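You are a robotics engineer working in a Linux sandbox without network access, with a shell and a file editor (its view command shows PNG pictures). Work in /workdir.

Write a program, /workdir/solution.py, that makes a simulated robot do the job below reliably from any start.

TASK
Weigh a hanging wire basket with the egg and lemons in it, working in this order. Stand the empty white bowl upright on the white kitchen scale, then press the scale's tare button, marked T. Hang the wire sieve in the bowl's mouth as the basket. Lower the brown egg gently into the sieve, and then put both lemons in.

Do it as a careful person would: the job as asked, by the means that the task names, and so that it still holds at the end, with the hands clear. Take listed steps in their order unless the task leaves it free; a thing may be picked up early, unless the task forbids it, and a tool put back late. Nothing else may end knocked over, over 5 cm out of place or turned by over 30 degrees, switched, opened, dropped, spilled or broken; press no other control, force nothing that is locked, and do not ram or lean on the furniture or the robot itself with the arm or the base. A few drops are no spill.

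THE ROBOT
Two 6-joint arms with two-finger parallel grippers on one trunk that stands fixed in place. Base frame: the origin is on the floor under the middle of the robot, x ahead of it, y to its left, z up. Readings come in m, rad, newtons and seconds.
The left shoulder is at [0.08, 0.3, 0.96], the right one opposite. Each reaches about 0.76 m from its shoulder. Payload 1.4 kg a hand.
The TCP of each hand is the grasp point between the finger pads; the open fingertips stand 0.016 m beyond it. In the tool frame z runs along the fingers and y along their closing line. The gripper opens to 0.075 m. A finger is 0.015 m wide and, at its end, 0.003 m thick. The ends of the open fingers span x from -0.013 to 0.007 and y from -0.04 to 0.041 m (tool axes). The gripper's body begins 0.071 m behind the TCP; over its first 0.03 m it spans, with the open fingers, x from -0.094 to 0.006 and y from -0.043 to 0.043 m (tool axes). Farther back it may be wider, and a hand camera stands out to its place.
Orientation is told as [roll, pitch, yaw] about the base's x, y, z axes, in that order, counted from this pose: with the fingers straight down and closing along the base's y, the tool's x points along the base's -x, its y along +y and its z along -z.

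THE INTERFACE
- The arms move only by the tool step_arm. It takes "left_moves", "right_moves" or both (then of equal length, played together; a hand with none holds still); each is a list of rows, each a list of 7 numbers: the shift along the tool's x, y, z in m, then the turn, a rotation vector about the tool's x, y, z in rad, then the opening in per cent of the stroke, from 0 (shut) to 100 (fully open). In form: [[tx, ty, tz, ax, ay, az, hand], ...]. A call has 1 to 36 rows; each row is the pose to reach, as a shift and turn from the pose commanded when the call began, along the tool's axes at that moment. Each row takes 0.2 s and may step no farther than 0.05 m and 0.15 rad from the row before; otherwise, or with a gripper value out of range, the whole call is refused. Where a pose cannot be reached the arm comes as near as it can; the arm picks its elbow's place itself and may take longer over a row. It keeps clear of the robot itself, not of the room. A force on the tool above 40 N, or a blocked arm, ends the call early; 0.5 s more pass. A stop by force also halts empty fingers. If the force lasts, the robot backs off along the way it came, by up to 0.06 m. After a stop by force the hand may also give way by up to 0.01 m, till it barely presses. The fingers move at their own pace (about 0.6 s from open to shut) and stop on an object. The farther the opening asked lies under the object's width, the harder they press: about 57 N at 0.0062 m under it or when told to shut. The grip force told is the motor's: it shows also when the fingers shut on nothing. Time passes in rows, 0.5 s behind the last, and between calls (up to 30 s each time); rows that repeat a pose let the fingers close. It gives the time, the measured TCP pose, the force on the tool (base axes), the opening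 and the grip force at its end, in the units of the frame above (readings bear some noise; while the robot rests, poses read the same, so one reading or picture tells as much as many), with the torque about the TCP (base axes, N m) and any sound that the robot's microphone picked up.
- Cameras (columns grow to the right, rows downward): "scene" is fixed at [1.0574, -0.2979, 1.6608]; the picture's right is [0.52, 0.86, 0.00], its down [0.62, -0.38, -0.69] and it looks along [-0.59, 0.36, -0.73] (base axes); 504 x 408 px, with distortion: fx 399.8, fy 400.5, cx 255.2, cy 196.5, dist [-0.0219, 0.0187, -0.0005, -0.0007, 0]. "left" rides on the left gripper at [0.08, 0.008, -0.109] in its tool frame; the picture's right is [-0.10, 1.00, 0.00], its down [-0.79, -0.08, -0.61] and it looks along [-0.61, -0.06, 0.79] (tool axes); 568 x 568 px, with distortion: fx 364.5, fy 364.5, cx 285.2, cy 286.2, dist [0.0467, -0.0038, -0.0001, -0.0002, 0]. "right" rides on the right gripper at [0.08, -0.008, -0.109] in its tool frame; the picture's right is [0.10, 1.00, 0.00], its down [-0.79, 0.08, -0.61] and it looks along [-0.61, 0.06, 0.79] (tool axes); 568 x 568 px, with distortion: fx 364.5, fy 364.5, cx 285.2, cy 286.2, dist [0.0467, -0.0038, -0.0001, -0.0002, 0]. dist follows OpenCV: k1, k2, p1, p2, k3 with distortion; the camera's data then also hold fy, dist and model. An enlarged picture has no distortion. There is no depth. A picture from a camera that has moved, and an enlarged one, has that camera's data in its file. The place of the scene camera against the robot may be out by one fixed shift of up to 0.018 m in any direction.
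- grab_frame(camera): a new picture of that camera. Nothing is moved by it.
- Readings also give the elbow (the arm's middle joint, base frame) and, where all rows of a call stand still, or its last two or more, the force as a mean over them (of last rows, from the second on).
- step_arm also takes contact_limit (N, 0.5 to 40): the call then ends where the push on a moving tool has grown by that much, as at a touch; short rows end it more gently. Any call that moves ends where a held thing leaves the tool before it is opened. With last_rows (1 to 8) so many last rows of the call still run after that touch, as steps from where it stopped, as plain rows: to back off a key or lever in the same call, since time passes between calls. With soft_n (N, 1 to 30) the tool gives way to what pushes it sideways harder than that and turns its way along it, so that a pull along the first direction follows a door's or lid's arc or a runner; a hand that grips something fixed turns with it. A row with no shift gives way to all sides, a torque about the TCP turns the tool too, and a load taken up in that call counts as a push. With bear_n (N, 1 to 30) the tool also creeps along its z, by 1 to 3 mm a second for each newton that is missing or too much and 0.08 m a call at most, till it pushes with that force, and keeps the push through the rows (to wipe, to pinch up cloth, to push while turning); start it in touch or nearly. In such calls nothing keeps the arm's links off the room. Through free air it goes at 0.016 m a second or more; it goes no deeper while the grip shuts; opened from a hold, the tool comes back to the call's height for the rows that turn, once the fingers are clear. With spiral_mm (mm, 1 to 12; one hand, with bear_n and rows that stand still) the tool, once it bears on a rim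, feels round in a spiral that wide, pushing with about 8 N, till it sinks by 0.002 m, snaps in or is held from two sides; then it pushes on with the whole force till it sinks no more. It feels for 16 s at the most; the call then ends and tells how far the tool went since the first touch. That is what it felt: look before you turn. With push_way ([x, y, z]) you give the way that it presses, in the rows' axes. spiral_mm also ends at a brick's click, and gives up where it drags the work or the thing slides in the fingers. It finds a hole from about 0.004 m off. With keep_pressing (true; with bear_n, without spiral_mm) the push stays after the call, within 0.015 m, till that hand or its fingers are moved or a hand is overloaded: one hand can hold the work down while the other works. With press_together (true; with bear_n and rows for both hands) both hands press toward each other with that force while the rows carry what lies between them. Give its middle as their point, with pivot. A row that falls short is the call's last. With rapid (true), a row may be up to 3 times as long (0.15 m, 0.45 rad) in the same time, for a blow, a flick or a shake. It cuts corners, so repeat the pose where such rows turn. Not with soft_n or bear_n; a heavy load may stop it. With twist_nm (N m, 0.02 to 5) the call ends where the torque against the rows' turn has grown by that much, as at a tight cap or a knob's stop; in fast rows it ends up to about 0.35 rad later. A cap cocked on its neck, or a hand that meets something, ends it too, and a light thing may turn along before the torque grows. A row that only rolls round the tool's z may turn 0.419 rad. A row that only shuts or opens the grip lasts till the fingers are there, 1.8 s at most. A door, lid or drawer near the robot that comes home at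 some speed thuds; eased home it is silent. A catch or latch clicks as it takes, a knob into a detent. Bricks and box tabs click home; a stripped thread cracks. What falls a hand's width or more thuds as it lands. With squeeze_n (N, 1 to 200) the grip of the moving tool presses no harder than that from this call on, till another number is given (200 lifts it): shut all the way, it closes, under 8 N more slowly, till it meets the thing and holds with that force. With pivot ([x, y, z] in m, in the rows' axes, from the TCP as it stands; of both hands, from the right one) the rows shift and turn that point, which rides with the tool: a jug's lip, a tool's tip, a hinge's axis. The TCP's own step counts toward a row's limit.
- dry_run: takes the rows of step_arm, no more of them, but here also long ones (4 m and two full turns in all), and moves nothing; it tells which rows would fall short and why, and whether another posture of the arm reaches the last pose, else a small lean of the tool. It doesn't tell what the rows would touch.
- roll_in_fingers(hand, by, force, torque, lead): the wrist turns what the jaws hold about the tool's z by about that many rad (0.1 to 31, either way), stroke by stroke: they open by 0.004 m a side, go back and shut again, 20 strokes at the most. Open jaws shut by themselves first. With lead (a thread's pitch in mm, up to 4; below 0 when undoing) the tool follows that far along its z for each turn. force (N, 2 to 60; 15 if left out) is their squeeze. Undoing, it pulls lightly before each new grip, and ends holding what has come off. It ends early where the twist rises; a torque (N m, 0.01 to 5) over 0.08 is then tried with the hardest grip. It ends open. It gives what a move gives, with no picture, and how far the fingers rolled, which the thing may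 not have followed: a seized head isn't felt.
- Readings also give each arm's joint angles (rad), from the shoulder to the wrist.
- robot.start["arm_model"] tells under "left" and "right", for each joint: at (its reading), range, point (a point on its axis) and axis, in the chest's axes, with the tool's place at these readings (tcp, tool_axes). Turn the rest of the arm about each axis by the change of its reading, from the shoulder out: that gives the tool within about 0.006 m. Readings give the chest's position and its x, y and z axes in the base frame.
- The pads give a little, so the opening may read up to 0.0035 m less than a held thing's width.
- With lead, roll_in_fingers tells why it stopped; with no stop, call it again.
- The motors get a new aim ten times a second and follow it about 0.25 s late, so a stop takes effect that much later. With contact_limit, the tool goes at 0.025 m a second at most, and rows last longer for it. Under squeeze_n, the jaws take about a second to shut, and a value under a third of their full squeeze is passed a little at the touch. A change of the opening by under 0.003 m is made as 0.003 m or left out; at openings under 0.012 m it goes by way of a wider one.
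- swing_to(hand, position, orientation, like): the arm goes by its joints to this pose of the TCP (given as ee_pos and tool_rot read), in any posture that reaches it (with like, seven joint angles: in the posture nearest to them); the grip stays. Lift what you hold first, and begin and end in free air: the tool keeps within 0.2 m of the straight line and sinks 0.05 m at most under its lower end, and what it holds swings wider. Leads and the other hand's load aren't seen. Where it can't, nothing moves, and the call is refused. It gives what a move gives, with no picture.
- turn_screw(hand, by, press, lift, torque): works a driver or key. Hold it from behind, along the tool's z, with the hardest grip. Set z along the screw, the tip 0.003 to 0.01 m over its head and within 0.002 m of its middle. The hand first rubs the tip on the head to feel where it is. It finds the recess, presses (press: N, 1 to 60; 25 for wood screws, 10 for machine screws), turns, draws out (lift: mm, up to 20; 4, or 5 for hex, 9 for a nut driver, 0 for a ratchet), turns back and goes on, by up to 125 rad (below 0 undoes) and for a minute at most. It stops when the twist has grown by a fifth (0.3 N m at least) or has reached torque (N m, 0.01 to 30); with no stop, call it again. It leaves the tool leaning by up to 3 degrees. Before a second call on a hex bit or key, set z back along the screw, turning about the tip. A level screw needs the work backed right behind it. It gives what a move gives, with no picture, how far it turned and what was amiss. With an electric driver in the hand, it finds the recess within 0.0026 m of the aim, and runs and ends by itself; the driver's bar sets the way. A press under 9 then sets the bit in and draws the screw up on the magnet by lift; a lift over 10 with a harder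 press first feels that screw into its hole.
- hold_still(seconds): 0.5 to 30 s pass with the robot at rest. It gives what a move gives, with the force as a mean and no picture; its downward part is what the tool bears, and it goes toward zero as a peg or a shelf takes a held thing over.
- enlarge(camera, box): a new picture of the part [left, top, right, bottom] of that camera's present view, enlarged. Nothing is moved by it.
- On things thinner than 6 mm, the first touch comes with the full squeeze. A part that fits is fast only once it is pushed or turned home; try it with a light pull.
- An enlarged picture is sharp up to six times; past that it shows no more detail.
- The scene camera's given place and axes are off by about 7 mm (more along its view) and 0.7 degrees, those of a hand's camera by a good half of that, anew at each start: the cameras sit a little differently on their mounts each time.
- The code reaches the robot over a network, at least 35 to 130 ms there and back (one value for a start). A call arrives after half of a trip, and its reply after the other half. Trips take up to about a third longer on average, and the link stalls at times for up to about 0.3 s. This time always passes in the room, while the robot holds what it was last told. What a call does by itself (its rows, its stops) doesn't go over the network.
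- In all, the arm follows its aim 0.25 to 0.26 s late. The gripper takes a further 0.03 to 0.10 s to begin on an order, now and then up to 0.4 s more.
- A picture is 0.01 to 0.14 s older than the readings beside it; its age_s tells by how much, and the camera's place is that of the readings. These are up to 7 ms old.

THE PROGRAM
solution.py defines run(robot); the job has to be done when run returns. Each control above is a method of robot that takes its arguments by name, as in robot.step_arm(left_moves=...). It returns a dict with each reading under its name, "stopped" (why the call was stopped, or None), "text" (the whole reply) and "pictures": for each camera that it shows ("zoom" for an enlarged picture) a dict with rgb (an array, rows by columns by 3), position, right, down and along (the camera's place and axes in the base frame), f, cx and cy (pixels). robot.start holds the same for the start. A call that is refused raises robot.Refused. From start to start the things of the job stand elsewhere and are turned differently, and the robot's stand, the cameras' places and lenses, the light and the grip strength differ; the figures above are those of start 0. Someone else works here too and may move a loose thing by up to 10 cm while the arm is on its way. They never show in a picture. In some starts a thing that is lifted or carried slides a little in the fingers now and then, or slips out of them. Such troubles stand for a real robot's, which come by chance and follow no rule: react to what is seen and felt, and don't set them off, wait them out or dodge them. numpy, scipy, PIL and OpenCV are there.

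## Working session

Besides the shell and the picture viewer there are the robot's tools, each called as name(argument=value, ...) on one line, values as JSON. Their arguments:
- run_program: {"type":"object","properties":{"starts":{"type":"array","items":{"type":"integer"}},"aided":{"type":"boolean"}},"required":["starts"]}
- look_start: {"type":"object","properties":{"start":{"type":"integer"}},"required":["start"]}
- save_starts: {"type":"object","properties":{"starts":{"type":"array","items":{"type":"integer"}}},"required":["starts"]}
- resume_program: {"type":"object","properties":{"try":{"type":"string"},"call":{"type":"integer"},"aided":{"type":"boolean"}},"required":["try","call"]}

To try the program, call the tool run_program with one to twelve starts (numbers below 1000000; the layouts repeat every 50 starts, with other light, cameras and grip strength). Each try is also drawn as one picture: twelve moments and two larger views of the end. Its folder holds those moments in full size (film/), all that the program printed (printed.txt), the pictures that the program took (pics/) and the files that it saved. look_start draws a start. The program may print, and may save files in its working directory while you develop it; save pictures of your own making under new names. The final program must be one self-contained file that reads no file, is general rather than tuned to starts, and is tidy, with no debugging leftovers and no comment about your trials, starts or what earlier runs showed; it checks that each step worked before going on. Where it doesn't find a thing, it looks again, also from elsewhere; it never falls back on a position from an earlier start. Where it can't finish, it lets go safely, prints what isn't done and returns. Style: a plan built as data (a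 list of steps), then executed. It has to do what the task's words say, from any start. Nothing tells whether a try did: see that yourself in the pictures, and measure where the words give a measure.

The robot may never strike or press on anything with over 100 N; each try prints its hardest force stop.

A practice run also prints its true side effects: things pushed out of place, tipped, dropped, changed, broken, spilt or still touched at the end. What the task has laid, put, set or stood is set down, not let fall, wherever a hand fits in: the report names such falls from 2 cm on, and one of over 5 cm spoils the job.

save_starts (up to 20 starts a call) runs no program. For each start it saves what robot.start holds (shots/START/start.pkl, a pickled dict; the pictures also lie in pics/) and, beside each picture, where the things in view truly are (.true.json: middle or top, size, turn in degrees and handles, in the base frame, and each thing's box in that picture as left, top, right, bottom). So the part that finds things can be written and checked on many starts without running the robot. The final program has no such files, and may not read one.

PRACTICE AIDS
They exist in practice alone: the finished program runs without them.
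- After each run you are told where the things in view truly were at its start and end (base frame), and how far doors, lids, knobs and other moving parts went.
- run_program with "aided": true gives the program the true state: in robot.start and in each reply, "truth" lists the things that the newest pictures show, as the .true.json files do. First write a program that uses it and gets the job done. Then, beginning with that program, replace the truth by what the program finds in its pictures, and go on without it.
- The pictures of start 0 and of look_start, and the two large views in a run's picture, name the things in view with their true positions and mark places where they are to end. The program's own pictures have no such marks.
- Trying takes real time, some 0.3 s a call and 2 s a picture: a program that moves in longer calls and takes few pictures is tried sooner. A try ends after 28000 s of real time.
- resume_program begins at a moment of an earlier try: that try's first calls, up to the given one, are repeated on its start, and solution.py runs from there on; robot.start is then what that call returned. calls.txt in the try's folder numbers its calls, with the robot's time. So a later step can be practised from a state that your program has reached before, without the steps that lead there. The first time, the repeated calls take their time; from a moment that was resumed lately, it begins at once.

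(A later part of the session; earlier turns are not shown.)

```bash
cd /workdir && cat src/h_job.py
```

```text
# ---------------------------------------------------------------- the job

IN_HAND = np.array([0.005, 0.002, 0.005, 3 * DEG, 7 * DEG, 3 * DEG])    # how a thing may shift in the fingers
ANY_ROLL, SIDE_ROLLS = (-1.6, 1.6), ((-1.6, -0.5), (0.5, 1.6))         # of a hand that looks down


class Job:
    """The robot's skills for this job, and the tests of whether each part of it holds."""

    def __init__(self, robot):
        self.world = World(robot.start)
        self.eyes = Eyes(robot, self.world)
        self.arms = {side: Arm(robot, self.world, side) for side in SIDES}
        self.random = np.random.default_rng(0)
        self.calibrated = self.tared = self.finished = False
        self.grips = {}                         # the tool's pose at which each thing was picked up
        self.sags = {}                          # how each thing's weight bent the arm, in the thing's frame

    # ---- knowing where things are

    def park(self, but=None):
        for side, arm in self.arms.items():
            if side != but and not arm.load:
                arm.park(self.eyes.overview.told[:3, 3])

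    def view_from_above(self, point, side=None, rolls=ANY_ROLL):
        side = side or min(SIDES, key=lambda side: norm(point - arm_base(side)))
        self.park(but=side)
        self.arms[side].travel(Room(self.world, side).viewpoint(point, rolls))
        return self.eyes.take(side)

    def view_of(self, name, rolls, side=None):
        return self.view_from_above((self.world.pose(name) @ THINGS[name].middle)[:3, 3], side, rolls)

    def carried_by(self, support):
        return [name for name in HANDLING if HANDLING[name].support == support and self.is_placed(name)]

    def lose(self, name):
        """Give up the place of a thing and of all that rests on it."""
        for other in self.carried_by(name):
            self.lose(other)
        self.world.forget(name)

    def check(self, name, hand_view=None, may_be_hidden=True):
        """Look at a thing again. One that is missing has to be searched for."""
        match = self.eyes.look(name, hand_view)
        if not (may_be_hidden if match is None else match > THINGS[name].fair):
            self.lose(name)
            raise Setback(f"the {name} is not where it was")

    def review(self, *names):
        """With the arms out of the way, look again at these things and at all that still wait for their turn."""
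        self.park()
        view = self.eyes.take("scene")
        for name in THINGS:
            if (name in names or name in HANDLING and not self.is_placed(name)) and not self.eyes.glance(name, view):
                self.check(name)

    def places(self, name):
        """Where a thing may be, each as a guess, a span around it and the spread of such a pose."""
        shape = THINGS[name]
        standing = shift(*WORK_MIDDLE, COUNTER) @ shape.stance
        places = [(standing, WORK_SPAN, spread_of(0.1, shape.slack, shape.wobble, shape.turn))]
        if name in self.grips:
            fallen = spread_of(0.1, 0.015, 12 * DEG, shape.turn)
            places.append((moved(standing, 0.01 * UP), WORK_SPAN, fallen))
            if HANDLING[name].support in self.world.poses:
                places += [(pose, (0.07, 0.07), fallen) for pose in HANDLING[name].landings(self.world.poses)]
        return places

    def lookouts(self):
        """Views of the worktop: the scene camera's, then the hands' from several places, never twice the same."""
        self.park()
        yield self.eyes.take("scene")
        for spot in block((-0.45, -0.55, 0), (0.45, 0.55, 0), (2, 4, 1))[:, :2]:
            spot = WORK_MIDDLE + (spot + self.random.uniform(-0.15, 0.15, 2)) * WORK_SPAN
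            yield self.view_from_above(np.r_[spot, COUNTER])

    def hints(self, view, name, count=4):
        """The likeliest places of a thing in a view, each as a pose and its spread."""
        sightings = [(sighting, spread) for guess, span, spread in self.places(name)
                     for sighting in self.eyes.search(view, name, guess, span, spread)]
        hints = []
        for sighting, spread in sorted(sightings, key=lambda pair: -pair[0].match):
            if not any(is_near(sighting.guess, pose, 0.05, np.inf) for pose, _ in hints):
                hints.append((sighting.guess, spread))
        return hints[:count]

    def is_confirmed(self, name):
        """Follow up a hint with an enlarged picture and, if that leaves doubt, with a hand's pictures."""
        shape, eyes = THINGS[name], self.eyes
        match, pose = eyes.look(name), self.world.pose(name)
        if match is not None and match < shape.faint + 0.15:
            return False
        if (match or 0) > shape.sure + 0.08 and eyes.is_steep(eyes.overview, name, pose):
            return True
        for rolls in (ANY_ROLL, *SIDE_ROLLS):
            sighting = eyes.nearby(name, self.view_of(name, rolls))
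            if not sighting or sighting.match < shape.fair:
                break
            seconded = (match or 0) > shape.sure and is_near(sighting.guess, pose, 0.05, np.inf)
            if sighting.shown > shape.whole and (seconded or sighting.match > shape.sure):
                eyes.accept(name, sighting)
                return True
            eyes.put(name, sighting.guess, self.world.spreads[name])
        return False

    def find(self, name):
        for view in self.lookouts():
            for guess, spread in self.hints(view, name):
                self.eyes.put(name, guess, spread)
                if self.is_confirmed(name):
                    return
                self.world.forget(name)
        raise Setback(f"the {name} is nowhere to be seen")

    def survey(self):
        """Find what is missing. The first time, let each hand look at the scale to calibrate its arm."""
        for name in THINGS:
            if name not in self.world.poses:
                self.find(name)
                if name in self.grips:
                    for rolls in SIDE_ROLLS:
                        self.check(name, self.view_of(name, rolls))
        if not self.calibrated:
            for side in SIDES:
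                for roll in (-1.1, 0, 1.1):
                    view = self.view_of("scale", (roll, roll), side)
                    self.check("scale", view)
                    for name in HANDLING:
                        self.eyes.glance(name, view)
            self.calibrated = True

    def knows_all(self):
        return self.calibrated and len(self.world.poses) == len(THINGS)

    # ---- moving things

    def cheapest(self, plan):
        """The arm that can do something best, with its plan; the other one is parked."""
        plans = {side: plan(Room(self.world, side)) for side in SIDES}
        side = min(plans, key=lambda side: plans[side].price)
        if plans[side].price > FAULT:
            raise Setback("neither arm can get there")
        self.park(but=side)
        return self.arms[side], plans[side]

    def close_in(self, arm, name, holds):
        """Take the tool through poses given in a thing's frame, checking at each that the thing has stayed."""
        for hold, tolerance in holds:
            before = self.world.pose(name)
            arm.settle(before @ hold, tolerance)
            self.check(name, self.eyes.take(arm.side))
            if not is_near(before, self.world.pose(name), 0.012, 20 * DEG):
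                raise Setback(f"the {name} has moved")

    def reach_for(self, name):
        """Put the open fingers of the better arm around a thing, following it if it is moved meanwhile."""
        world, handling = self.world, HANDLING[name]
        arm, grasp = self.cheapest(lambda room: handling.plan_grasp(room, name))
        arm.set_fingers(handling.opening)
        for _ in range(4):
            arm.travel(handling.hover(grasp.tool))
            self.check(name, self.eyes.take(arm.side))
            grasp = handling.plan_grasp(Room(world, arm.side), name, grasp)
            if grasp.price < FAULT and is_near(handling.hover(grasp.tool), arm.tool, 0.02, 20 * DEG):
                hold = inverse(world.pose(name)) @ grasp.tool
                arm.settle(handling.hover(grasp.tool), 0.005, tries=1)
                self.close_in(arm, name, [(drawn_back(hold, 0.035), 0.003)])
                arm.slide(drawn_back(world.pose(name) @ hold, 0.012))
                self.close_in(arm, name, [(hold, 0.0015)])
                return arm
            if grasp.price > FAULT:
                break
        raise Setback(f"there is no free grip on the {name}")

    def pick_up(self, arm, name):
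        world, handling = self.world, HANDLING[name]
        world.origins[name], self.grips[name], self.finished = world.pose(name), arm.tool, False
        arm.set_fingers(0, rows=8, squeeze_n=handling.squeeze)
        if not handling.widths[0] < world.openings[arm.side] < handling.widths[1]:
            raise Setback(f"the fingers have missed the {name}")
        self.eyes.put(name, world.pose(name), IN_HAND, arm.side)
        self.tared &= name != "bowl"
        hold, lifted = inverse(world.poses[name]), moved(arm.tool, handling.rise * UP)
        arm.slide(lifted)
        self.sags[name] = both(world.pose(name)).T @ gap(arm.tool, lifted)
        arm.settle(lifted, 0.004, tries=1)
        self.check_hold(arm)
        if (inverse(world.poses[name]) - hold)[2, 3] > 0.008:
            raise Setback(f"the {name} has slid toward the fingertips")

    def check_hold(self, arm):
        """Make sure that a thing is still in the fingers, and measure how it sits there. Gives the hand's view."""
        name, view = arm.load, self.eyes.take(arm.side)
        if not HANDLING[name].widths[0] < self.world.openings[arm.side] < HANDLING[name].widths[1]:
            raise Setback(f"the {name} has slipped")
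        self.eyes.put(name, self.world.pose(name), IN_HAND, arm.side)
        self.eyes.look(name, view)
        return view

    def carry(self, arm):
        """Bring a thing over its support, following that if it is moved meanwhile. Gives the delivery."""
        world, name, plan = self.world, arm.load, None
        handling = HANDLING[name]
        for _ in range(4):
            earlier, plan = plan, handling.plan_delivery(Room(world, arm.side), name, world.poses[name], plan)
            if plan.price > FAULT:
                break
            if earlier and is_near(plan.over, arm.tool, 0.02, 15 * DEG):
                return plan
            arm.travel(plan.over)
            view = self.check_hold(arm)
            self.check(handling.support, view)
            for other in self.carried_by(handling.support):
                self.eyes.look(other, view)
        raise Setback(f"there is no free way to the {handling.support}")

    def lower(self, arm, over, down):
        """Bring a held thing down, minding how it sits in the fingers just before it lands."""
        name = arm.load
        goal = down @ self.world.poses[name]
        arm.settle(over, 0.004, tries=2)
        arm.slide(between(over, down, 0.7))
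        self.check_hold(arm)
        arm.settle(moved(HANDLING[name].corrected(down, goal, self.world.poses[name]), 0.001 * UP), 0.002, tries=2)

    def let_go(self, arm, over):
        """Hand a thing's weight over to what is under it, open the fingers and draw the hand out."""
        name, pose = arm.load, self.world.pose(arm.load)
        handling = HANDLING[name]
        arm.slide(nudged(moved(arm.tool, -0.001 * UP), handling.unloading * both(pose) @ self.sags[name]))
        self.eyes.put(name, pose, handling.landing)
        arm.opening = self.world.openings[arm.side]
        arm.set_fingers(handling.released(name), rows=6)
        arm.slide(drawn_back(arm.tool, 0.06) if handling.keeps_stance else over)
        arm.rise(CLUTTER + 0.02)
        arm.set_fingers(STROKE)

    def inspect(self, arm, name):
        """See from above where a thing has come to rest, and where it has pushed its neighbours."""
        world, handling = self.world, HANDLING[name]
        seat = handling.seat(world.poses)
        view = self.view_from_above(seat[:3, 3] + 0.02 * UP, arm.side)
        if not handling.keeps_stance:
            self.check(handling.support, view)
            self.eyes.put(name, moved(world.pose(name), UP * (seat - world.pose(name))[2, 3]), handling.landing)
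        self.check(name, view, may_be_hidden=False)
        for other in self.carried_by(handling.support):
            if other != name:
                self.eyes.look(other, view)

    def put(self, name):
        """Move a thing onto its support, and see that it stays there."""
        self.review(HANDLING[name].support)
        if self.is_placed(name):
            return
        arm = self.reach_for(name)
        self.pick_up(arm, name)
        plan = self.carry(arm)
        self.lower(arm, plan.over, plan.down)
        self.let_go(arm, plan.over)
        self.inspect(arm, name)

    def is_placed(self, name):
        resting = {other for other, holder in self.world.holders.items() if not holder}
        return {name, HANDLING[name].support} <= resting and HANDLING[name].is_seated(self.world.poses, name)

    # ---- the scale

    def tare(self):
        """Press the tare button until it clicks, and see that the display goes back to zero."""
        world, eyes = self.world, self.eyes
        self.review("scale", "bowl")
        if not self.is_placed("bowl"):
            return
        arm, press = self.cheapest(plan_press)
        hold = inverse(world.pose("scale")) @ press.tool
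        arm.travel(drawn_back(press.tool, 0.07))
        arm.set_fingers(0, squeeze_n=20)
        self.close_in(arm, "scale", [(drawn_back(hold, 0.07), 0.01), (drawn_back(moved(hold, 0.02 * UP), 0.02), 0.004),
                                     (moved(hold, 0.02 * UP), 0.003)])
        ready = moved(world.pose("scale") @ hold, 0.006 * UP)
        arm.settle(ready)
        for depth in (0.01, *[0.005] * 8):
            arm.slide(moved(arm.tool, -depth * UP))
            if "click" in arm.heard:
                break
        arm.settle(moved(ready, 0.02 * UP), 0.005, tries=3)
        arm.slide(drawn_back(arm.tool, 0.05))
        arm.set_fingers(STROKE)
        digits = eyes.digits(eyes.take(arm.side))
        arm.rise(CLUTTER + 0.02)
        if digits is None:
            digits = eyes.digits(self.view_from_above((world.pose("scale") @ SCALE.display)[:3, 3], arm.side, (0, 0)))
        if digits != 1:
            raise Setback("the display has not gone back to zero")
        self.tared = True

    def is_tared(self):
        return self.tared

    # ---- beginning, ending and getting out of trouble

    def clear_hand(self, arm):
        """Put back what a hand still holds, or else open it and draw it out from among the things."""
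        world, name = self.world, arm.load
        if name and world.openings[arm.side] > 0.0015:
            down = HANDLING[name].corrected(self.grips[name], world.origins[name], world.poses[name])
            over = moved(down, HANDLING[name].rise * UP)
            arm.slide(moved(arm.tool, 0.02 * UP))
            arm.travel(over)
            arm.settle(down, 0.002, tries=2)
            self.let_go(arm, over)
            world.forget(name)
        else:
            world.forget(name)
            arm.opening = world.openings[arm.side]
            arm.set_fingers(min(arm.opening + 0.02, STROKE))
            arm.slide(drawn_back(arm.tool, 0.04))
            arm.rise(CLUTTER + 0.02)
            arm.set_fingers(STROKE)

    def clear_hands(self):
        for arm in self.arms.values():
            if not arm.is_free:
                self.clear_hand(arm)

    def are_hands_free(self):
        return all(arm.is_free for arm in self.arms.values())

    def finish(self):
        self.review("sieve")
        self.finished = True

    def is_finished(self):
        return self.finished


Step = namedtuple("Step", "words tries do holds things")

PLAN = [
    Step("bring the empty hands above the things", 16, Job.clear_hands, Job.are_hands_free, ()),
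    Step("find the things", 8, Job.survey, Job.knows_all, ()),
    Step("stand the bowl on the scale", 5, Job.put, Job.is_placed, ("bowl",)),
    Step("press the tare button", 5, Job.tare, Job.is_tared, ()),
    Step("hang the sieve in the bowl", 5, Job.put, Job.is_placed, ("sieve",)),
    Step("lower the egg into the sieve", 5, Job.put, Job.is_placed, ("egg",)),
    Step("put the first lemon in", 5, Job.put, Job.is_placed, ("first lemon",)),
    Step("put the second lemon in", 5, Job.put, Job.is_placed, ("second lemon",)),
    Step("draw back and look the result over", 5, Job.finish, Job.is_finished, ()),
]


def run(robot):
    """Always do the first step of the plan that does not hold, until all hold or one has failed too often."""
    job, tried = Job(robot), Counter()
    while True:
        undone = [step for step in PLAN if not step.holds(job, *step.things)]
        if not undone or tried[undone[0]] == undone[0].tries:
            break
        step = undone[0]
        tried[step] += 1
        print(step.words)
        try:
            step.do(job, *step.things)
        except Setback as setback:
            print("setback:", setback)
    with suppress(Setback):
        job.clear_hands()
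        job.park()
    print("not done: " + "; ".join(step.words for step in undone) if undone else "all done")
```

```bash
cd /workdir && cat src/a_geometry.py src/b_shapes.py
```

```text
"""Weigh an egg and two lemons in a wire sieve that hangs in a bowl on a kitchen scale.

The things are found by fitting their outlines to the pictures. One least-squares estimate
holds their poses together with the errors of the cameras and the joints, so every look also
calibrates the robot. Grasps, set-downs and paths are searched for within reach and clear of
the things. The job itself is the list PLAN at the end of the file.

Lengths are in metres and angles in radians. A pose is a 4 x 4 matrix in the base frame.
"""
from collections import Counter, namedtuple
from contextlib import suppress
from dataclasses import dataclass

import cv2
import numpy as np
from scipy.ndimage import gaussian_filter1d, map_coordinates
from scipy.spatial.transform import Rotation

COUNTER = 0.90                                  # height of the worktop
WORK_MIDDLE, WORK_SPAN = (0.56, 0.02), (0.28, 0.52)    # the part of it that the arms can reach
SIDES = {"left": 1, "right": -1}
X, Y, Z = range(3)
UP = np.array([0.0, 0.0, 1.0])
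DEG = np.pi / 180


class Setback(Exception):
    """Something did not go as planned; the step has to begin again."""


# ---------------------------------------------------------------- poses

def shift(x=0.0, y=0.0, z=0.0):
    """Translation; with arrays, a batch of them."""
    offset = np.stack(np.broadcast_arrays(x, y, z), -1)
    pose = np.tile(np.eye(4), offset.shape[:-1] + (1, 1))
    pose[..., :3, 3] = offset
    return pose


def spin(axis, angle):
    """Rotation about X, Y or Z; with an array, a batch of them."""
    pose = np.tile(np.eye(4), np.shape(angle) + (1, 1))
    i, j = (axis + 1) % 3, (axis + 2) % 3
    pose[..., i, i] = pose[..., j, j] = np.cos(angle)
    pose[..., j, i] = np.sin(angle)
    pose[..., i, j] = -np.sin(angle)
    return pose


def pointing(heading, tilt):
    """Tool with level closing line whose fingers lean from straight down toward heading."""
    return spin(Z, heading) @ spin(Y, np.pi - tilt)


def moved(pose, offset):
    pose = pose.copy()
    pose[..., :3, 3] += offset
    return pose


def place(pose, points):
    """Points given in the pose's frame, told in the frame around it."""
    return points @ np.swapaxes(pose[..., :3, :3], -1, -2) + pose[..., None, :3, 3]


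def nudged(pose, twist):
    """The pose shifted by twist[:3] and turned about its own origin by twist[3:]."""
    pose = moved(pose, twist[:3])
    pose[:3, :3] = Rotation.from_rotvec(twist[3:]).as_matrix() @ pose[:3, :3]
    return pose


def gap(goal, pose):
    """The twist that nudges pose onto goal."""
    turn = Rotation.from_matrix(goal[:3, :3] @ pose[:3, :3].T).as_rotvec()
    return np.r_[goal[:3, 3] - pose[:3, 3], turn]


def is_near(one, other, length, angle):
    twist = gap(one, other)
    return norm(twist[:3]) < length and norm(twist[3:]) < angle


def lever(arm):
    """Maps a twist about one point to the same twist about the point that lies arm from it."""
    matrix = np.eye(6)
    matrix[:3, 3:] = np.cross(np.eye(3), arm).T
    return matrix


def both(rotation):
    """Turns the two halves of a twist."""
    return np.kron(np.eye(2), rotation[:3, :3])


def yaw_of(pose):
    return np.arctan2(pose[..., 1, 0], pose[..., 0, 0])


def tilt_of(pose):
    return np.arccos(np.clip(pose[..., 2, 2], -1, 1))


inverse, norm = np.linalg.inv, np.linalg.norm


# ---------------------------------------------------------------- the arm's build

UPPER_ARM, FOREARM, WRIST = 0.264, 0.2522, 0.074
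TOOL_OFFSET = (0.0433, 0.0, 0.1666)
JOINT_AXES = (Z, Y, Y, Y, X, Z)
JOINT_LOW = np.array([-2.5, -1.53, 0.0, -1.29, -1.53, -2.05])
JOINT_HIGH = np.array([2.5, 2.05, 2.81, 1.77, 1.53, 2.05])
STROKE = 0.075


def arm_base(side):
    return np.array([0.06, 0.3 * SIDES[side], 0.96])


def links(side, joints):
    """The frames at the six joints, and the tool's as the seventh."""
    steps = (arm_base(side), (0.02, 0, 0), (0, 0, UPPER_ARM), (0, 0, FOREARM), (0, 0, WRIST), (0, 0, 0))
    frames, pose = [], np.eye(4)
    for k, (step, axis) in enumerate(zip(steps, JOINT_AXES)):
        pose = pose @ shift(*step) @ spin(axis, joints[..., k])
        frames.append(pose)
    return frames + [pose @ shift(*TOOL_OFFSET)]


def tool_at(side, joints):
    return links(side, joints)[-1]


def joints_for(side, pose):
    """Elbow-up joint angles for a tool pose, and the length by which the arm could still stretch."""
    wrist = (pose @ inverse(shift(*TOOL_OFFSET)))[..., :3, 3] - arm_base(side)
    swing = np.arctan2(wrist[..., 1], wrist[..., 0])
    local = spin(Z, -swing) @ pose
    pitch = np.arctan2(local[..., 0, 2], local[..., 2, 2]) % (2 * np.pi)
    hand = spin(Y, -pitch) @ local
    out = np.hypot(wrist[..., 0], wrist[..., 1]) - 0.02 - WRIST * np.sin(pitch)
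    up = wrist[..., 2] - WRIST * np.cos(pitch)
    length = np.hypot(out, up)
    elbow = np.arccos(np.clip((length ** 2 - UPPER_ARM ** 2 - FOREARM ** 2) / (2 * UPPER_ARM * FOREARM), -1, 1))
    shoulder = np.arctan2(out, up) - np.arctan2(FOREARM * np.sin(elbow), UPPER_ARM + FOREARM * np.cos(elbow))
    joints = np.stack([swing, shoulder, elbow, pitch - shoulder - elbow, -np.arcsin(hand[..., 1, 2]),
                       np.arctan2(-hand[..., 0, 1], hand[..., 0, 0])], -1)
    return joints, UPPER_ARM + FOREARM - length


# Cross sections of a finger from tip to root: tool z, its edge on the -x side, its thickness.
FINGER = np.array([[0.016, -0.006, 0.003], [0.0, -0.020, 0.006], [-0.020, -0.038, 0.011],
                   [-0.037, -0.056, 0.019], [-0.050, -0.076, 0.026], [-0.057, -0.095, 0.027],
                   [-0.070, -0.095, 0.027]])
FINGER_EDGE = 0.007                             # its straight edge, on the +x side


def block(low, high, counts=(2, 2, 2)):
    """A grid of points through a box."""
    return np.stack(np.meshgrid(*map(np.linspace, low, high, counts)), -1).reshape(-1, 3)


def ring(radius, height=0.0, count=90):
    angle = np.linspace(0, 2 * np.pi, count)
    return np.c_[radius * np.cos(angle), radius * np.sin(angle), np.full(count, height)]


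def balls(points, radius):
    """Rows of x, y, z and radius: the form in which a body is tested for clearance."""
    return np.c_[points, np.full(len(points), radius)]


def hand_parts(opening):
    """Points on the hand in the tool frame, as a list of roughly convex parts."""
    finger = []
    for z in np.linspace(0.016, -0.070, 12):
        edge, thickness = (np.interp(-z, -FINGER[:, 0], FINGER[:, k]) for k in (1, 2))
        across = int((FINGER_EDGE - edge) / 0.02) + 2
        finger.append(block((edge, opening / 2, z), (FINGER_EDGE, opening / 2 + thickness, z), (across, 2, 1)))
    finger = np.concatenate(finger)
    rails = np.r_[block((-0.096, -0.043, -0.088), (0.006, 0.043, -0.066), (2, 7, 2)),
                  block((-0.08, -0.043, -0.088), (-0.01, 0.043, -0.088), (5, 2, 1))]
    motor = np.concatenate([ring(0.03, z, 9)[:-1] for z in (-0.105, -0.13, -0.16, -0.195)]) - (TOOL_OFFSET[0], 0, 0)
    stalk = block((0.0, 0, -0.12), (0.07, 0, -0.118), (9, 1, 1))
    camera = block((0.072, -0.018, -0.13), (0.1, 0.018, -0.102), (3, 3, 3))
    return [finger, finger * (1, -1, 1), rails, motor, stalk, camera]


def hand_body(opening):
    return np.concatenate(list(map(balls, hand_parts(opening), (0, 0, 0.002, 0.004, 0.006, 0))))


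def link_parts(side, joints):
    """Points around the upper arm, the forearm and the wrist in the base frame."""
    frames = links(side, joints)
    return [place(frames[1], block((-0.04, -0.04, -0.1), (0.04, 0.04, UPPER_ARM + 0.04))),
            place(frames[2], block((-0.1, -0.04, -0.04), (0.035, 0.04, 0.06))),
            place(frames[2], block((-0.06, -0.035, 0.04), (0.035, 0.035, FOREARM + 0.035))),
            place(frames[3], block((-0.095, -0.035, 0.03), (0.03, 0.035, WRIST + 0.035)))]


# ---------------------------------------------------------------- the things' shapes

LIGHT, DARK, EITHER = 1, -1, 2                  # kinds of stroke: an edge, named after what it encloses,
WIRE, HOOP = 3, 4                               # a free wire, and one that borders a surface
WIRE_RADIUS = 0.0024


def strokes(line, count, kind):
    """A line, running anticlockwise round what it encloses, cut into strokes of five points."""
    line = np.asarray(line, float)
    run = np.r_[0, np.cumsum(norm(np.diff(line, axis=0), axis=1))]
    at = (np.arange(count * 5) + 0.5) * run[-1] / (count * 5)
    points = np.stack([np.interp(at, run, line[:, k]) for k in range(3)], -1)
    return points.reshape(count, 5, 3), np.full(count, kind)


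def joined(*parts):
    return tuple(np.concatenate(column) for column in zip(*parts))


def rounded_box(length, width, radius, height):
    arcs = ring(radius, height, 49)[:-1]
    corners = np.repeat([(1, 1, 0), (-1, 1, 0), (-1, -1, 0), (1, -1, 0)], 12, axis=0)
    line = arcs + corners * (length / 2 - radius, width / 2 - radius, 0)
    return np.r_[line, line[:1]]


def box_distance(points, middle, half):
    beyond = np.abs(points - np.float32(middle)) - np.float32(half)
    return norm(np.maximum(beyond, 0), axis=-1) + np.minimum(beyond.max(-1), 0)


class Shell:
    """A thin wall of revolution, given by its middle line as (radius, height) pairs."""

    def __init__(self, profile, thickness):
        self.profile = np.array(profile)
        line = strokes(np.c_[self.profile, self.profile[:, 0] * 0], 40, WIRE)[0].reshape(-1, 3)[:, :2]
        cells = np.stack(np.mgrid[0:0.2:0.001, -0.1:0.2:0.001], -1)
        nearest = np.min([norm(cells - point, axis=-1) for point in line], axis=0)
        self.table = np.float32(nearest - thickness / 2)
        self.body = balls(np.concatenate([ring(r, h, 19)[:-1] for r, h in self.profile[1:]]), thickness / 2)

    def distance(self, points):
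        row = np.hypot(points[..., 0], points[..., 1]) * 1000 + 0.5
        column = points[..., 2] * 1000 + 100.5
        return self.table[np.minimum(row, 199).astype(int), np.clip(column, 0, 299).astype(int)]


class Shape:
    """What is known of a kind of thing. Its frame has z up and x along its length."""
    channel = "grey"            # the picture's channel that shows its outline
    stance = np.eye(4)          # its pose when it stands on a flat top at the origin
    leanings = ()               # all the ways in which it can lie there, if there are several
    period = 2 * np.pi          # the turn after which it looks the same
    yaw_step = 5 * DEG
    turn = 1.0                  # how far it may be turned when it is first seen
    slack = 0.0007              # how well its outline is known
    wobble = 0.3 * DEG          # how well its stance is known
    middle = np.eye(4)          # where to look in order to see all of it
    telling, whole = 0.35, 0.0  # the shares of its outline that have to be in sight to know it, and its turn
    faint, fair, sure = 0.3, 0.55, 0.7          # the shares of that which the picture has to bear out
    steep = 0.55                # seen at a lower slope, its outline can be mistaken
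    free = ((0.0, 0.17),)       # circles along it, as middle and radius, in which no unknown thing stands

    def colour_fits(self, colour):
        return True


class Scale(Shape):
    height, size, free = 0.018, 0.14, ((0.0, 0.2),)
    pan = shift(0.018, 0, height)
    button = shift(-0.0855, -0.055, height + 0.003)
    display = shift(-0.085, 0, height)
    edges = joined(strokes(rounded_box(0.2196, 0.17, 0.02, height), 64, LIGHT),
                   strokes(place(display, rounded_box(0.0238, 0.0604, 0.0003, 0)), 24, DARK),
                   strokes(place(button, ring(0.009, -0.001)), 12, DARK))
    patch = place(pan, ring(0.04, count=9))

    def outline(self, eye):
        points, kinds = self.edges
        facing = (np.cross(points[:, -1] - points[:, 0], UP) * (eye - points[:, 2])).sum(1) > 0
        return points - np.where(facing, 0.0033, 0.0005)[:, None, None] * (kinds == LIGHT)[:, None, None] * UP, kinds

    def distance(self, points):
        return box_distance(points, (0, 0, self.height / 2), (0.11, 0.085, self.height / 2))


class Bowl(Shape):
    height, size, free = 0.067, 0.09, ((0.0, 0.18),)
    yaw_step, turn = 2 * np.pi, 0.01
    wall = Shell([(0, 0.002), (0.032, 0.002), (0.046, 0.013), (0.0575, 0.026), (0.0655, 0.041),
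                  (0.070, 0.055), (0.0725, 0.066)], 0.004)
    flank = np.array([(0.043, 0.012), (0.0565, 0.025), (0.066, 0.04), (0.0716, 0.0545), (0.0743, height)])
    body = wall.body
    patch = ring(0.045, height, 9)

    def outline(self, eye):
        """The rim; for an eye that is about level with it, the contour from the side."""
        away, above = np.hypot(*eye[:2]), eye[2] - self.height
        radius, height = self.flank.T
        if above > self.steep * away:
            return strokes(ring(radius[-1], self.height), 60, LIGHT)
        grazed = np.arccos(np.clip((radius - np.gradient(radius, height) * (height - eye[2])) / away, -1, 1))
        across = np.linspace(grazed[-1], 2 * np.pi * (above > 0) - grazed[-1], 40)
        arcs = ((grazed, radius, height), (-grazed, radius, height), (across, *self.flank[-1]))
        lines = [(spin(Z, angles + np.arctan2(eye[1], eye[0])) @ shift(out, 0, up))[:, :3, 3]
                 for angles, out, up in arcs]
        return joined(*(strokes(line, 20, EITHER) for line in lines))

    def distance(self, points):
        return self.wall.distance(points)

    def colour_fits(self, colour):
        return abs(colour[0] - colour[2]) < 0.06


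class Sieve(Shape):
    """The x axis runs from the handle to the hook."""
    height, size, radius, free = 0.0815, 0.17, 0.0864, ((0.0, 0.2), (-0.28, 0.11))
    stance = spin(Y, -6.5 * DEG)
    leanings = (stance, shift(z=0.004) @ spin(Y, -14 * DEG), shift(z=0.0106) @ spin(Y, -21.5 * DEG))
    yaw_step, slack, wobble, steep = 2.5 * DEG, 0.0018, 1.5 * DEG, 0.4
    middle, whole = shift(-0.07, 0, 0.04), 0.75
    wall = Shell([(0, 0.002), (0.033, 0.002), (0.051, 0.011), (0.061, 0.021), (0.071, 0.04),
                  (0.076, 0.057), (0.081, 0.07), (0.0845, 0.081)], 0.005)
    prong = np.array([(-0.088, 0.017, height), (-0.12, 0.0095, height), (-0.225, 0.0117, height),
                      (-0.231, 0.008, height), (-0.234, 0, height)])
    edges = joined(strokes(ring(radius, height), 56, HOOP), strokes(prong, 22, WIRE),
                   strokes(prong * (1, -1, 1), 22, WIRE))
    droop = shift(-0.14, 0, height) @ spin(Y, 25 * DEG) @ shift(0.14, 0, -height)   # if it turns in the fingers
    body = np.r_[wall.body, balls(edges[0][56::3, 2], 0.002), balls([(0.1, 0, height)], 0.012),
                 balls(place(droop, wall.body[::2, :3]), 0.0025)]
    patch = ring(0.045, height, 9)

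    def outline(self, eye):
        return self.edges

    def distance(self, points):
        handle = box_distance(points, (-0.162, 0, self.height), (0.075, 0.013, 0.002))
        hook = box_distance(points, (0.098, 0, self.height), (0.012, 0.016, 0.003))
        return np.minimum(self.wall.distance(points), np.minimum(handle, hook))

    def colour_fits(self, colour):
        return colour[2] - colour[0] < 0.2


class Fruit(Shape):
    """An egg or a lemon: an ellipsoid about its middle."""
    height, period, yaw_step, wobble = 0.0, np.pi, 30 * DEG, 4 * DEG
    telling, fair, steep = 0.22, 0.4, 0.0

    def __init__(self, channel, length, width, slack, warmth):
        self.channel, self.slack, self.warmth = channel, slack, warmth
        self.radius, self.size = width / 2, length * 0.75
        self.axes = np.array([length, width, width]) / 2
        self.stance = shift(z=self.radius)
        self.body = np.array([(along * length, 0, 0, thick * width) for along, thick in
                              ((-0.45, 0.12), (-0.2, 0.4), (0, 0.5), (0.2, 0.4), (0.45, 0.12))])
        self.patch = np.r_[ring(0.7 * self.radius, count=9), ring(0.4 * self.radius, 0.6 * self.radius, 9)]

    def outline(self, eye):
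        sight = eye / self.axes
        far = max(norm(sight), 1.1)
        facing = spin(Z, np.arctan2(sight[1], sight[0])) @ spin(Y, np.arccos(sight[2] / norm(sight)))
        return strokes(place(facing, ring(np.sqrt(1 - far ** -2), 1 / far)) * self.axes, 32, LIGHT)

    def distance(self, points):
        axes = np.float32(self.axes)
        level = norm(points / axes, axis=-1) + 1e-6
        return (level - 1) * level / (norm(points / axes ** 2, axis=-1) + 1e-4)

    def colour_fits(self, colour):
        warmth = colour[0] - colour[2]
        return self.warmth[0] < warmth < self.warmth[1] and colour[0] - colour[1] > 0.05


class Fingers(Shape):
    """The open fingers as their own camera sees them."""
    slack, size = 0.0004, 0.08
    outer = np.array([(0.006, 0.0232, -0.051), (0.006, 0.0180, -0.038), (0.006, 0.0107, -0.021),
                      (0.006, 0.0063, -0.009), (0.006, 0.0046, 0.002), (0.006, 0.0023, 0.0145)])
    inner = np.array([(0.006, 0.0, 0.015), (-0.006, 0.0, 0.014), (-0.030, 0.0005, -0.013), (-0.045, 0.002, -0.028)])

    def __init__(self, opening):
        points, kinds = joined(strokes(self.outer, 16, DARK), strokes(self.inner, 12, DARK),
                               strokes([self.outer[-1], self.inner[0]], 2, DARK))
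        points = points + (0, opening / 2, 0)
        self.edges = joined((points, kinds), (points[:, ::-1] * (1, -1, 1), kinds))

    def outline(self, eye):
        return self.edges


SCALE, BOWL, SIEVE = Scale(), Bowl(), Sieve()
EGG = Fruit("brown", 0.055, 0.042, slack=0.0014, warmth=(0.11, 0.27))
LEMON = Fruit("yellow", 0.076, 0.057, slack=0.002, warmth=(0.27, 0.7))
THINGS = {"scale": SCALE, "bowl": BOWL, "sieve": SIEVE, "egg": EGG, "first lemon": LEMON, "second lemon": LEMON}
```

```bash
cd /workdir && cat src/d_world.py src/e_eyes.py
```

```text
# ---------------------------------------------------------------- the estimate

SAG = 0.25 * DEG                                # the part of a joint's error that changes with posture


def read_pose(reply, side):
    pose = shift(*reply[side + "_ee_pos"])
    pose[:3, :3] = Rotation.from_euler("xyz", reply[side + "_tool_rot"]).as_matrix()
    return pose @ spin(Y, np.pi)


def spread_of(across, up, tilt, turn):
    return np.array([across, across, up, tilt, tilt, turn])


class World:
    """A Kalman filter over the things' poses and the errors of the cameras and joints.

    A thing's pose is kept in the base frame, or in the tool's frame while a hand holds it.
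    """

    def __init__(self, start):
        spreads = {"scene": spread_of(0.012, 0.012, 0.8 * DEG, 0.8 * DEG)}
        for side in SIDES:
            spreads[side, "offset"] = np.full(6, 2 * DEG)
            spreads[side, "sag"] = np.full(6, SAG)
            spreads[side, "mount"] = spread_of(0.005, 0.005, 0.4 * DEG, 0.4 * DEG)
        self.errors = {key: np.zeros(6) for key in spreads}
        spreads.update({name: np.ones(6) for name in THINGS})
        self.slot = {key: slice(6 * k, 6 * k + 6) for k, key in enumerate(spreads)}
        self.covariance = np.diag(np.concatenate(list(spreads.values())) ** 2)
        self.mounts = {side: inverse(read_pose(start, side)) @ camera_pose(start["pictures"][side]) for side in SIDES}
        self.readings, self.openings = {}, {}
        self.poses, self.holders, self.spreads = {}, {}, {}
        self.origins = {}                       # where each thing stood when it was last picked up
        self.note(start)

    def note(self, reply):
        """Take in the arms' readings."""
        for side in SIDES:
            self.note_tool(side, read_pose(reply, side))
            self.openings[side] = reply[side + "_grip_width"]

    def note_tool(self, side, reading):
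        joints = joints_for(side, reading)[0]
        kept = np.exp(-norm(joints - self.readings.get(side, joints)) / 0.8)
        self.errors[side, "sag"] *= kept
        self.loosen((side, "sag"), kept, np.full(6, SAG) * np.sqrt(1 - kept ** 2))
        self.readings[side] = joints

    def loosen(self, key, kept, spread):
        slot = self.slot[key]
        self.covariance[slot] *= kept
        self.covariance[:, slot] *= kept
        self.covariance[slot, slot] += np.diag(spread ** 2)

    def put(self, name, pose, spread, holder=None):
        """Begin anew with a thing that has come to rest, or into a hand, at about this pose."""
        self.poses[name] = inverse(self.tool(holder)) @ pose if holder else pose
        self.holders[name], self.spreads[name] = holder, spread
        self.loosen(name, 0, spread)
        if holder:
            slot, pivot = self.slot[name], lever(self.poses[name][:3, 3])
            self.covariance[slot, slot] = pivot @ self.covariance[slot, slot] @ pivot.T

    def forget(self, name):
        for table in (self.poses, self.holders):
            table.pop(name, None)

    def offset(self, side):
        return self.errors[side, "offset"] + self.errors[side, "sag"]

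    def joints(self, side):
        return self.readings[side] + self.offset(side)

    def tool(self, side):
        return tool_at(side, self.joints(side))

    def pose(self, name):
        holder = self.holders[name]
        return self.tool(holder) @ self.poses[name] if holder else self.poses[name]

    def mount(self, side):
        return nudged(self.mounts[side], self.errors[side, "mount"])

    def camera(self, view):
        if view.source == "scene":
            return nudged(view.told, self.errors["scene"])
        return self.tool(view.source) @ self.mount(view.source)

    def slopes(self, key, side, point):
        """The twist at a point per change of the state: of its part key, carried by an arm or not."""
        slopes = np.zeros((6, len(self.covariance)))
        slopes[:, self.slot[key]] = both(self.tool(side)) if side else np.eye(6)
        if side:
            frames = links(side, self.joints(side))
            columns = [np.r_[np.cross(frame[:3, axis], point - frame[:3, 3]), frame[:3, axis]]
                       for frame, axis in zip(frames, JOINT_AXES)]
            slopes[:, self.slot[side, "offset"]] = slopes[:, self.slot[side, "sag"]] = np.transpose(columns)
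        return slopes

    def expect(self, view, name):
        """A thing's pose in the frame of a view's camera, and its slopes. No name means the camera's own hand."""
        side = view.source if view.source in SIDES else None
        camera = self.camera(view)
        pose = self.pose(name) if name else self.tool(side)
        of_camera = self.slopes((side, "mount") if side else "scene", side, camera[:3, 3])
        of_thing = self.slopes(name or (side, "sag"), self.holders[name] if name else side, pose[:3, 3])
        return inverse(camera) @ pose, both(camera).T @ (of_thing - lever(pose[:3, 3] - camera[:3, 3]) @ of_camera)

    def doubt(self, view, name):
        slopes = self.expect(view, name)[1]
        return slopes @ self.covariance @ slopes.T

    def weigh(self, sighting, name):
        """What is new in a sighting, its slopes, and the inverse of its covariance."""
        relative, slopes = self.expect(sighting.view, name)
        slopes = sighting.root @ slopes
        news = sighting.target - sighting.root @ gap(relative, sighting.relative)
        return news, slopes, inverse(slopes @ self.covariance @ slopes.T + np.eye(6))

    def surprise(self, sighting, name):
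        news, _, weight = self.weigh(sighting, name)
        return np.sqrt(news @ weight @ news)

    def learn(self, sighting, name):
        applied = np.zeros(len(self.covariance))
        for _ in range(3):
            news, slopes, weight = self.weigh(sighting, name)
            gain = self.covariance @ slopes.T @ weight
            step = gain @ (news + slopes @ applied) - applied
            applied += step
            for key in self.errors:
                self.errors[key] += step[self.slot[key]]
            for key in self.poses:
                self.poses[key] = nudged(self.poses[key], step[self.slot[key]])
        covariance = self.covariance - gain @ slopes @ self.covariance
        self.covariance = (covariance + covariance.T) / 2


# ---------------------------------------------------------------- looking

class Eyes:
    """Takes pictures and keeps the world's estimate in line with them."""

    def __init__(self, robot, world):
        self.robot, self.world, self.whites = robot, world, {}
        self.overview = View("scene", robot.start["pictures"]["scene"], np.ones(3))
        self.known_to_scene = set()             # a repeat of these from the fixed camera tells nothing new
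        for side in SIDES:
            view = View(side, robot.start["pictures"][side], np.ones(3))
            fingers = trace(view, Fingers(world.openings[side]), world.expect(view, None)[0],
                            world.doubt(view, None), reach=30)
            if fingers.match > Fingers.fair:
                world.learn(fingers, None)

    def view(self, source, picture):
        """A picture made ready: the colour cast taken out and the robot masked."""
        world = self.world
        view = View(source, picture, self.whites.get(source, np.ones(3)))
        to_camera = inverse(world.camera(view))
        for side in SIDES:
            parts = [place(world.tool(side), part) for part in hand_parts(world.openings[side])]
            for part in parts[:3] if side == source else parts + link_parts(side, world.joints(side)):
                points = place(to_camera, part)
                view.hide(points, int((0.002 if side == source else 0.006) * picture["f"] / norm(points.mean(0))))
        if source in self.whites:
            return view
        self.whites[source] = white_of(view, world.camera(view))
        return self.view(source, picture)

    def take(self, source):
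        picture = self.robot.grab_frame(camera=source)["pictures"][source]
        if source in SIDES:
            self.world.note_tool(source, camera_pose(picture) @ inverse(self.world.mounts[source]))
        return self.view(source, picture)

    def close_up(self, name, size):
        """The scene camera's enlarged view of a thing's place; None if that is hidden or out of sight."""
        shape, whole = THINGS[name], np.array(self.overview.hidden.shape[::-1])
        relative = inverse(self.world.camera(self.overview)) @ self.world.pose(name)
        around = place(relative, np.r_[ring(size / 2, shape.height), ring(size / 4, shape.height)])
        if self.view("scene", self.overview.picture).shows(self.overview.pixels(around)).mean() < 0.15:
            return None
        point = around.mean(0)
        half = whole * np.clip(size * self.overview.picture["f"] / point[2] / whole[1], 0.085, 0.5)
        middle = np.clip(self.overview.pixels(point), half, whole - half)
        box = [int(edge) for edge in (*(middle - half), *(middle + half))]
        return self.view("scene", self.robot.enlarge(camera="scene", box=box)["pictures"]["zoom"])

    def blocked(self, name, camera, points):
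        """Which points of a thing, given in a camera's frame, lie behind another thing or before its twin."""
        hidden = np.zeros(len(points), bool)
        for other in self.world.poses.keys() - {name}:
            nearer = np.arange(-0.1 if THINGS[other] is THINGS[name] else 0.008, 0.25, 0.005)[:, None, None]
            rays = points * (1 - np.minimum(nearer / norm(points, axis=1, keepdims=True), 1))
            hidden |= THINGS[other].distance(place(inverse(self.world.pose(other)) @ camera, rays)).min(0) < 0.002
        return hidden

    def fit(self, view, name, guess, covariance, reach):
        """Trace a thing from a guess that is right within reach. A wrong colour counts as no match."""
        shape, camera = THINGS[name], self.world.camera(view)
        relative = inverse(camera) @ guess
        sighting = trace(view, shape, relative, covariance, min(reach * view.picture["f"] / norm(relative[:3, 3]), 40),
                         lambda points: self.blocked(name, camera, points))
        patch = place(sighting.relative, shape.patch)
        pixels = view.pixels(patch)
        column, row = np.int32(pixels[view.shows(pixels) & ~self.blocked(name, camera, patch)]).T
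        if len(row) and not shape.colour_fits(np.median(view.colour[row, column], axis=0)):
            sighting.match = 0.0
        if not len(row) and isinstance(shape, Fruit):
            sighting.shown = 0.0
        sighting.guess = guess
        return sighting

    def improved(self, sighting, name, covariance, reach):
        """A sighting, or a better one that is traced from the same guess with a longer reach."""
        if sighting.match >= 0.9 or not sighting.shown:
            return sighting
        wide = self.fit(sighting.view, name, sighting.guess, covariance, reach)
        return wide if wide.match > sighting.match else sighting

    def play(self, view, spread):
        """The covariance in a camera's frame of a pose that has this spread in the base frame."""
        turn = both(self.world.camera(view))
        return turn.T @ np.diag(np.minimum(spread, spread_of(0.008, 0.015, 0.3, 0.3)) ** 2) @ turn

    def is_taken(self, name, pose):
        """Whether another thing is known to be at this pose."""
        return any(norm((self.world.pose(other) - pose)[:3, 3]) < 0.035 and THINGS[other].height == THINGS[name].height
                   for other in self.world.poses if other != name)

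    def is_steep(self, view, name, pose, share=1.0):
        """Whether a view looks down on a thing enough to tell from its outline where it stands."""
        eye = (inverse(pose) @ self.world.camera(view))[:3, 3]
        return eye[2] - THINGS[name].height > share * THINGS[name].steep * np.hypot(*eye[:2])

    def candidates(self, view, name, guess, span):
        """Poses to try for a thing. A held one can only have turned about the closing line or sunk in the fingers."""
        shape, holder = THINGS[name], self.world.holders.get(name)
        if holder:
            tool = self.world.tool(holder)
            turned = tool @ spin(Y, np.arange(-42, 43, 6) * DEG) @ inverse(tool) @ guess
            return np.r_[turned, moved(turned, -0.01 * UP)]
        stances = [guess]
        if shape.leanings and guess[2, 3] < COUNTER + 0.02:
            stances = shift(*guess[:2, 3], COUNTER) @ shape.leanings
        poses = np.concatenate([scan(view, self.world.camera(view), shape, pose, span, 6) for pose in stances])
        poses = poses[(np.abs(poses[:, :2, 3] - WORK_MIDDLE) < np.add(WORK_SPAN, 0.03)).all(1)]
        share = 0.65 if view.source == "scene" else 1.0
        return [pose for pose in poses if self.is_steep(view, name, pose, share) and not self.is_taken(name, pose)]

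    def search(self, view, name, guess, span, spread):
        """Sightings of a thing within span of a guess, down to faint ones."""
        shape, covariance = THINGS[name], self.play(view, np.maximum(spread, spread_of(0, 0.012, 2 * DEG, 0)))
        sightings = [self.fit(view, name, pose, covariance, 0.006) for pose in self.candidates(view, name, guess, span)]
        kept = [self.improved(sighting, name, covariance, 0.012) for sighting in sightings
                if sighting.match > shape.faint]
        return [sighting for sighting in kept if sighting.shown > shape.telling]

    def span(self, name):
        """How far a thing may have got from its place."""
        return np.minimum(2 * self.world.spreads[name][:2], 0.13)

    def nearby(self, name, *views):
        """The best sighting of a thing around its place, preferring those that show much of it."""
        def worth(sighting):
            return sighting.match + 0.2 * (sighting.shown + (sighting.shown > THINGS[name].whole))

        around = self.world.pose(name), self.span(name), self.world.spreads[name]
        return max((sighting for view in filter(None, views) for sighting in self.search(view, name, *around)),
                   key=worth, default=None)

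    def put(self, name, pose, spread, holder=None):
        self.world.put(name, pose, spread, holder)
        self.known_to_scene.discard(name)

    def accept(self, name, sighting):
        """Learn from a sighting. One that doesn't agree with the estimate means that the thing has moved."""
        world = self.world
        if world.surprise(sighting, name) > 5:
            self.put(name, sighting.guess, world.spreads[name], world.holders[name])
        if sighting.view.source != "scene" or name not in self.known_to_scene:
            world.learn(sighting, name)
        if sighting.view.source == "scene":
            self.known_to_scene.add(name)

    def refit(self, view, name):
        """Trace a thing from where it is thought to be; None if too little of it shows."""
        pose, doubt = self.world.pose(name), self.world.doubt(view, name)
        play = self.play(view, np.minimum(self.world.spreads[name], spread_of(0.002, 0.002, 0.03, 0.03)))
        reach = np.clip(2.5 * np.sqrt(doubt[0, 0] + doubt[1, 1]), 0.009, 0.03)
        best = self.improved(self.fit(view, name, pose, doubt + play, 0.004), name, doubt + play, reach)
        return best if best.shown > 0.85 * THINGS[name].telling else None

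    def glance(self, name, view):
        """Whether a view plainly shows a thing where it was; if so, learn from it."""
        sighting = self.refit(view, name)
        plain = bool(sighting) and sighting.match > THINGS[name].sure and self.world.surprise(sighting, name) < 4
        if plain:
            self.accept(name, sighting)
        return plain

    def look(self, name, hand_view=None):
        """Bring a thing up to date with a hand's picture and the scene camera.

        Gives the share of its outline that the better view bears out, or None if its place is hidden.
        """
        world, shape, pose = self.world, THINGS[name], self.world.pose(name)
        if hand_view and self.is_steep(hand_view, name, pose) and name in self.known_to_scene:
            if self.glance(name, hand_view):
                return 1.0
        views = list(filter(None, (self.close_up(name, 1.15 * shape.size), hand_view)))
        sightings = list(filter(None, (self.refit(view, name) for view in views)))
        best = max((sighting.match for sighting in sightings), default=None)
        steep = [sighting for sighting in sightings if self.is_steep(sighting.view, name, pose)]
        trusted = max((sighting.match for sighting in steep), default=best)
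        if sightings and trusted < shape.sure:
            wider = self.close_up(name, shape.size + self.span(name)[0])
            other = self.nearby(name, wider, not world.holders[name] and hand_view)
            if other and other.match > max(trusted + 0.1, shape.fair):
                self.accept(name, other)
                views, best = [view for view in views if view.source != other.view.source], other.match
        for view in views:
            sighting = self.refit(view, name)
            if sighting and sighting.match > max(shape.fair, (best or 0) - 0.25):
                self.accept(name, sighting)
        return best

    def digits(self, view):
        """How many digits the scale's display shows in a view; None if it can't be made out."""
        sighting = self.refit(view, "scale")
        if not sighting or sighting.match < SCALE.fair:
            return None
        field = block((-0.009, -0.028, 0), (0.009, 0.028, 0), (37, 113, 1))
        points = place(sighting.relative @ SCALE.display, field)
        pixels = view.pixels(points)
        if not view.shows(pixels).all() or self.blocked("scale", self.world.camera(view), points[::20]).any():
            return None
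        grey = sample(view.channels["grey"], pixels).reshape(113, 37)
        ink = np.percentile(grey, 85, axis=1) - np.percentile(grey, 5, axis=1)
        inked = np.flatnonzero(ink > max(0.5 * np.percentile(ink, 90), 0.15))
        return round((np.ptp(inked) * 0.0005 - 0.02) / 0.0105) if len(inked) else None
```

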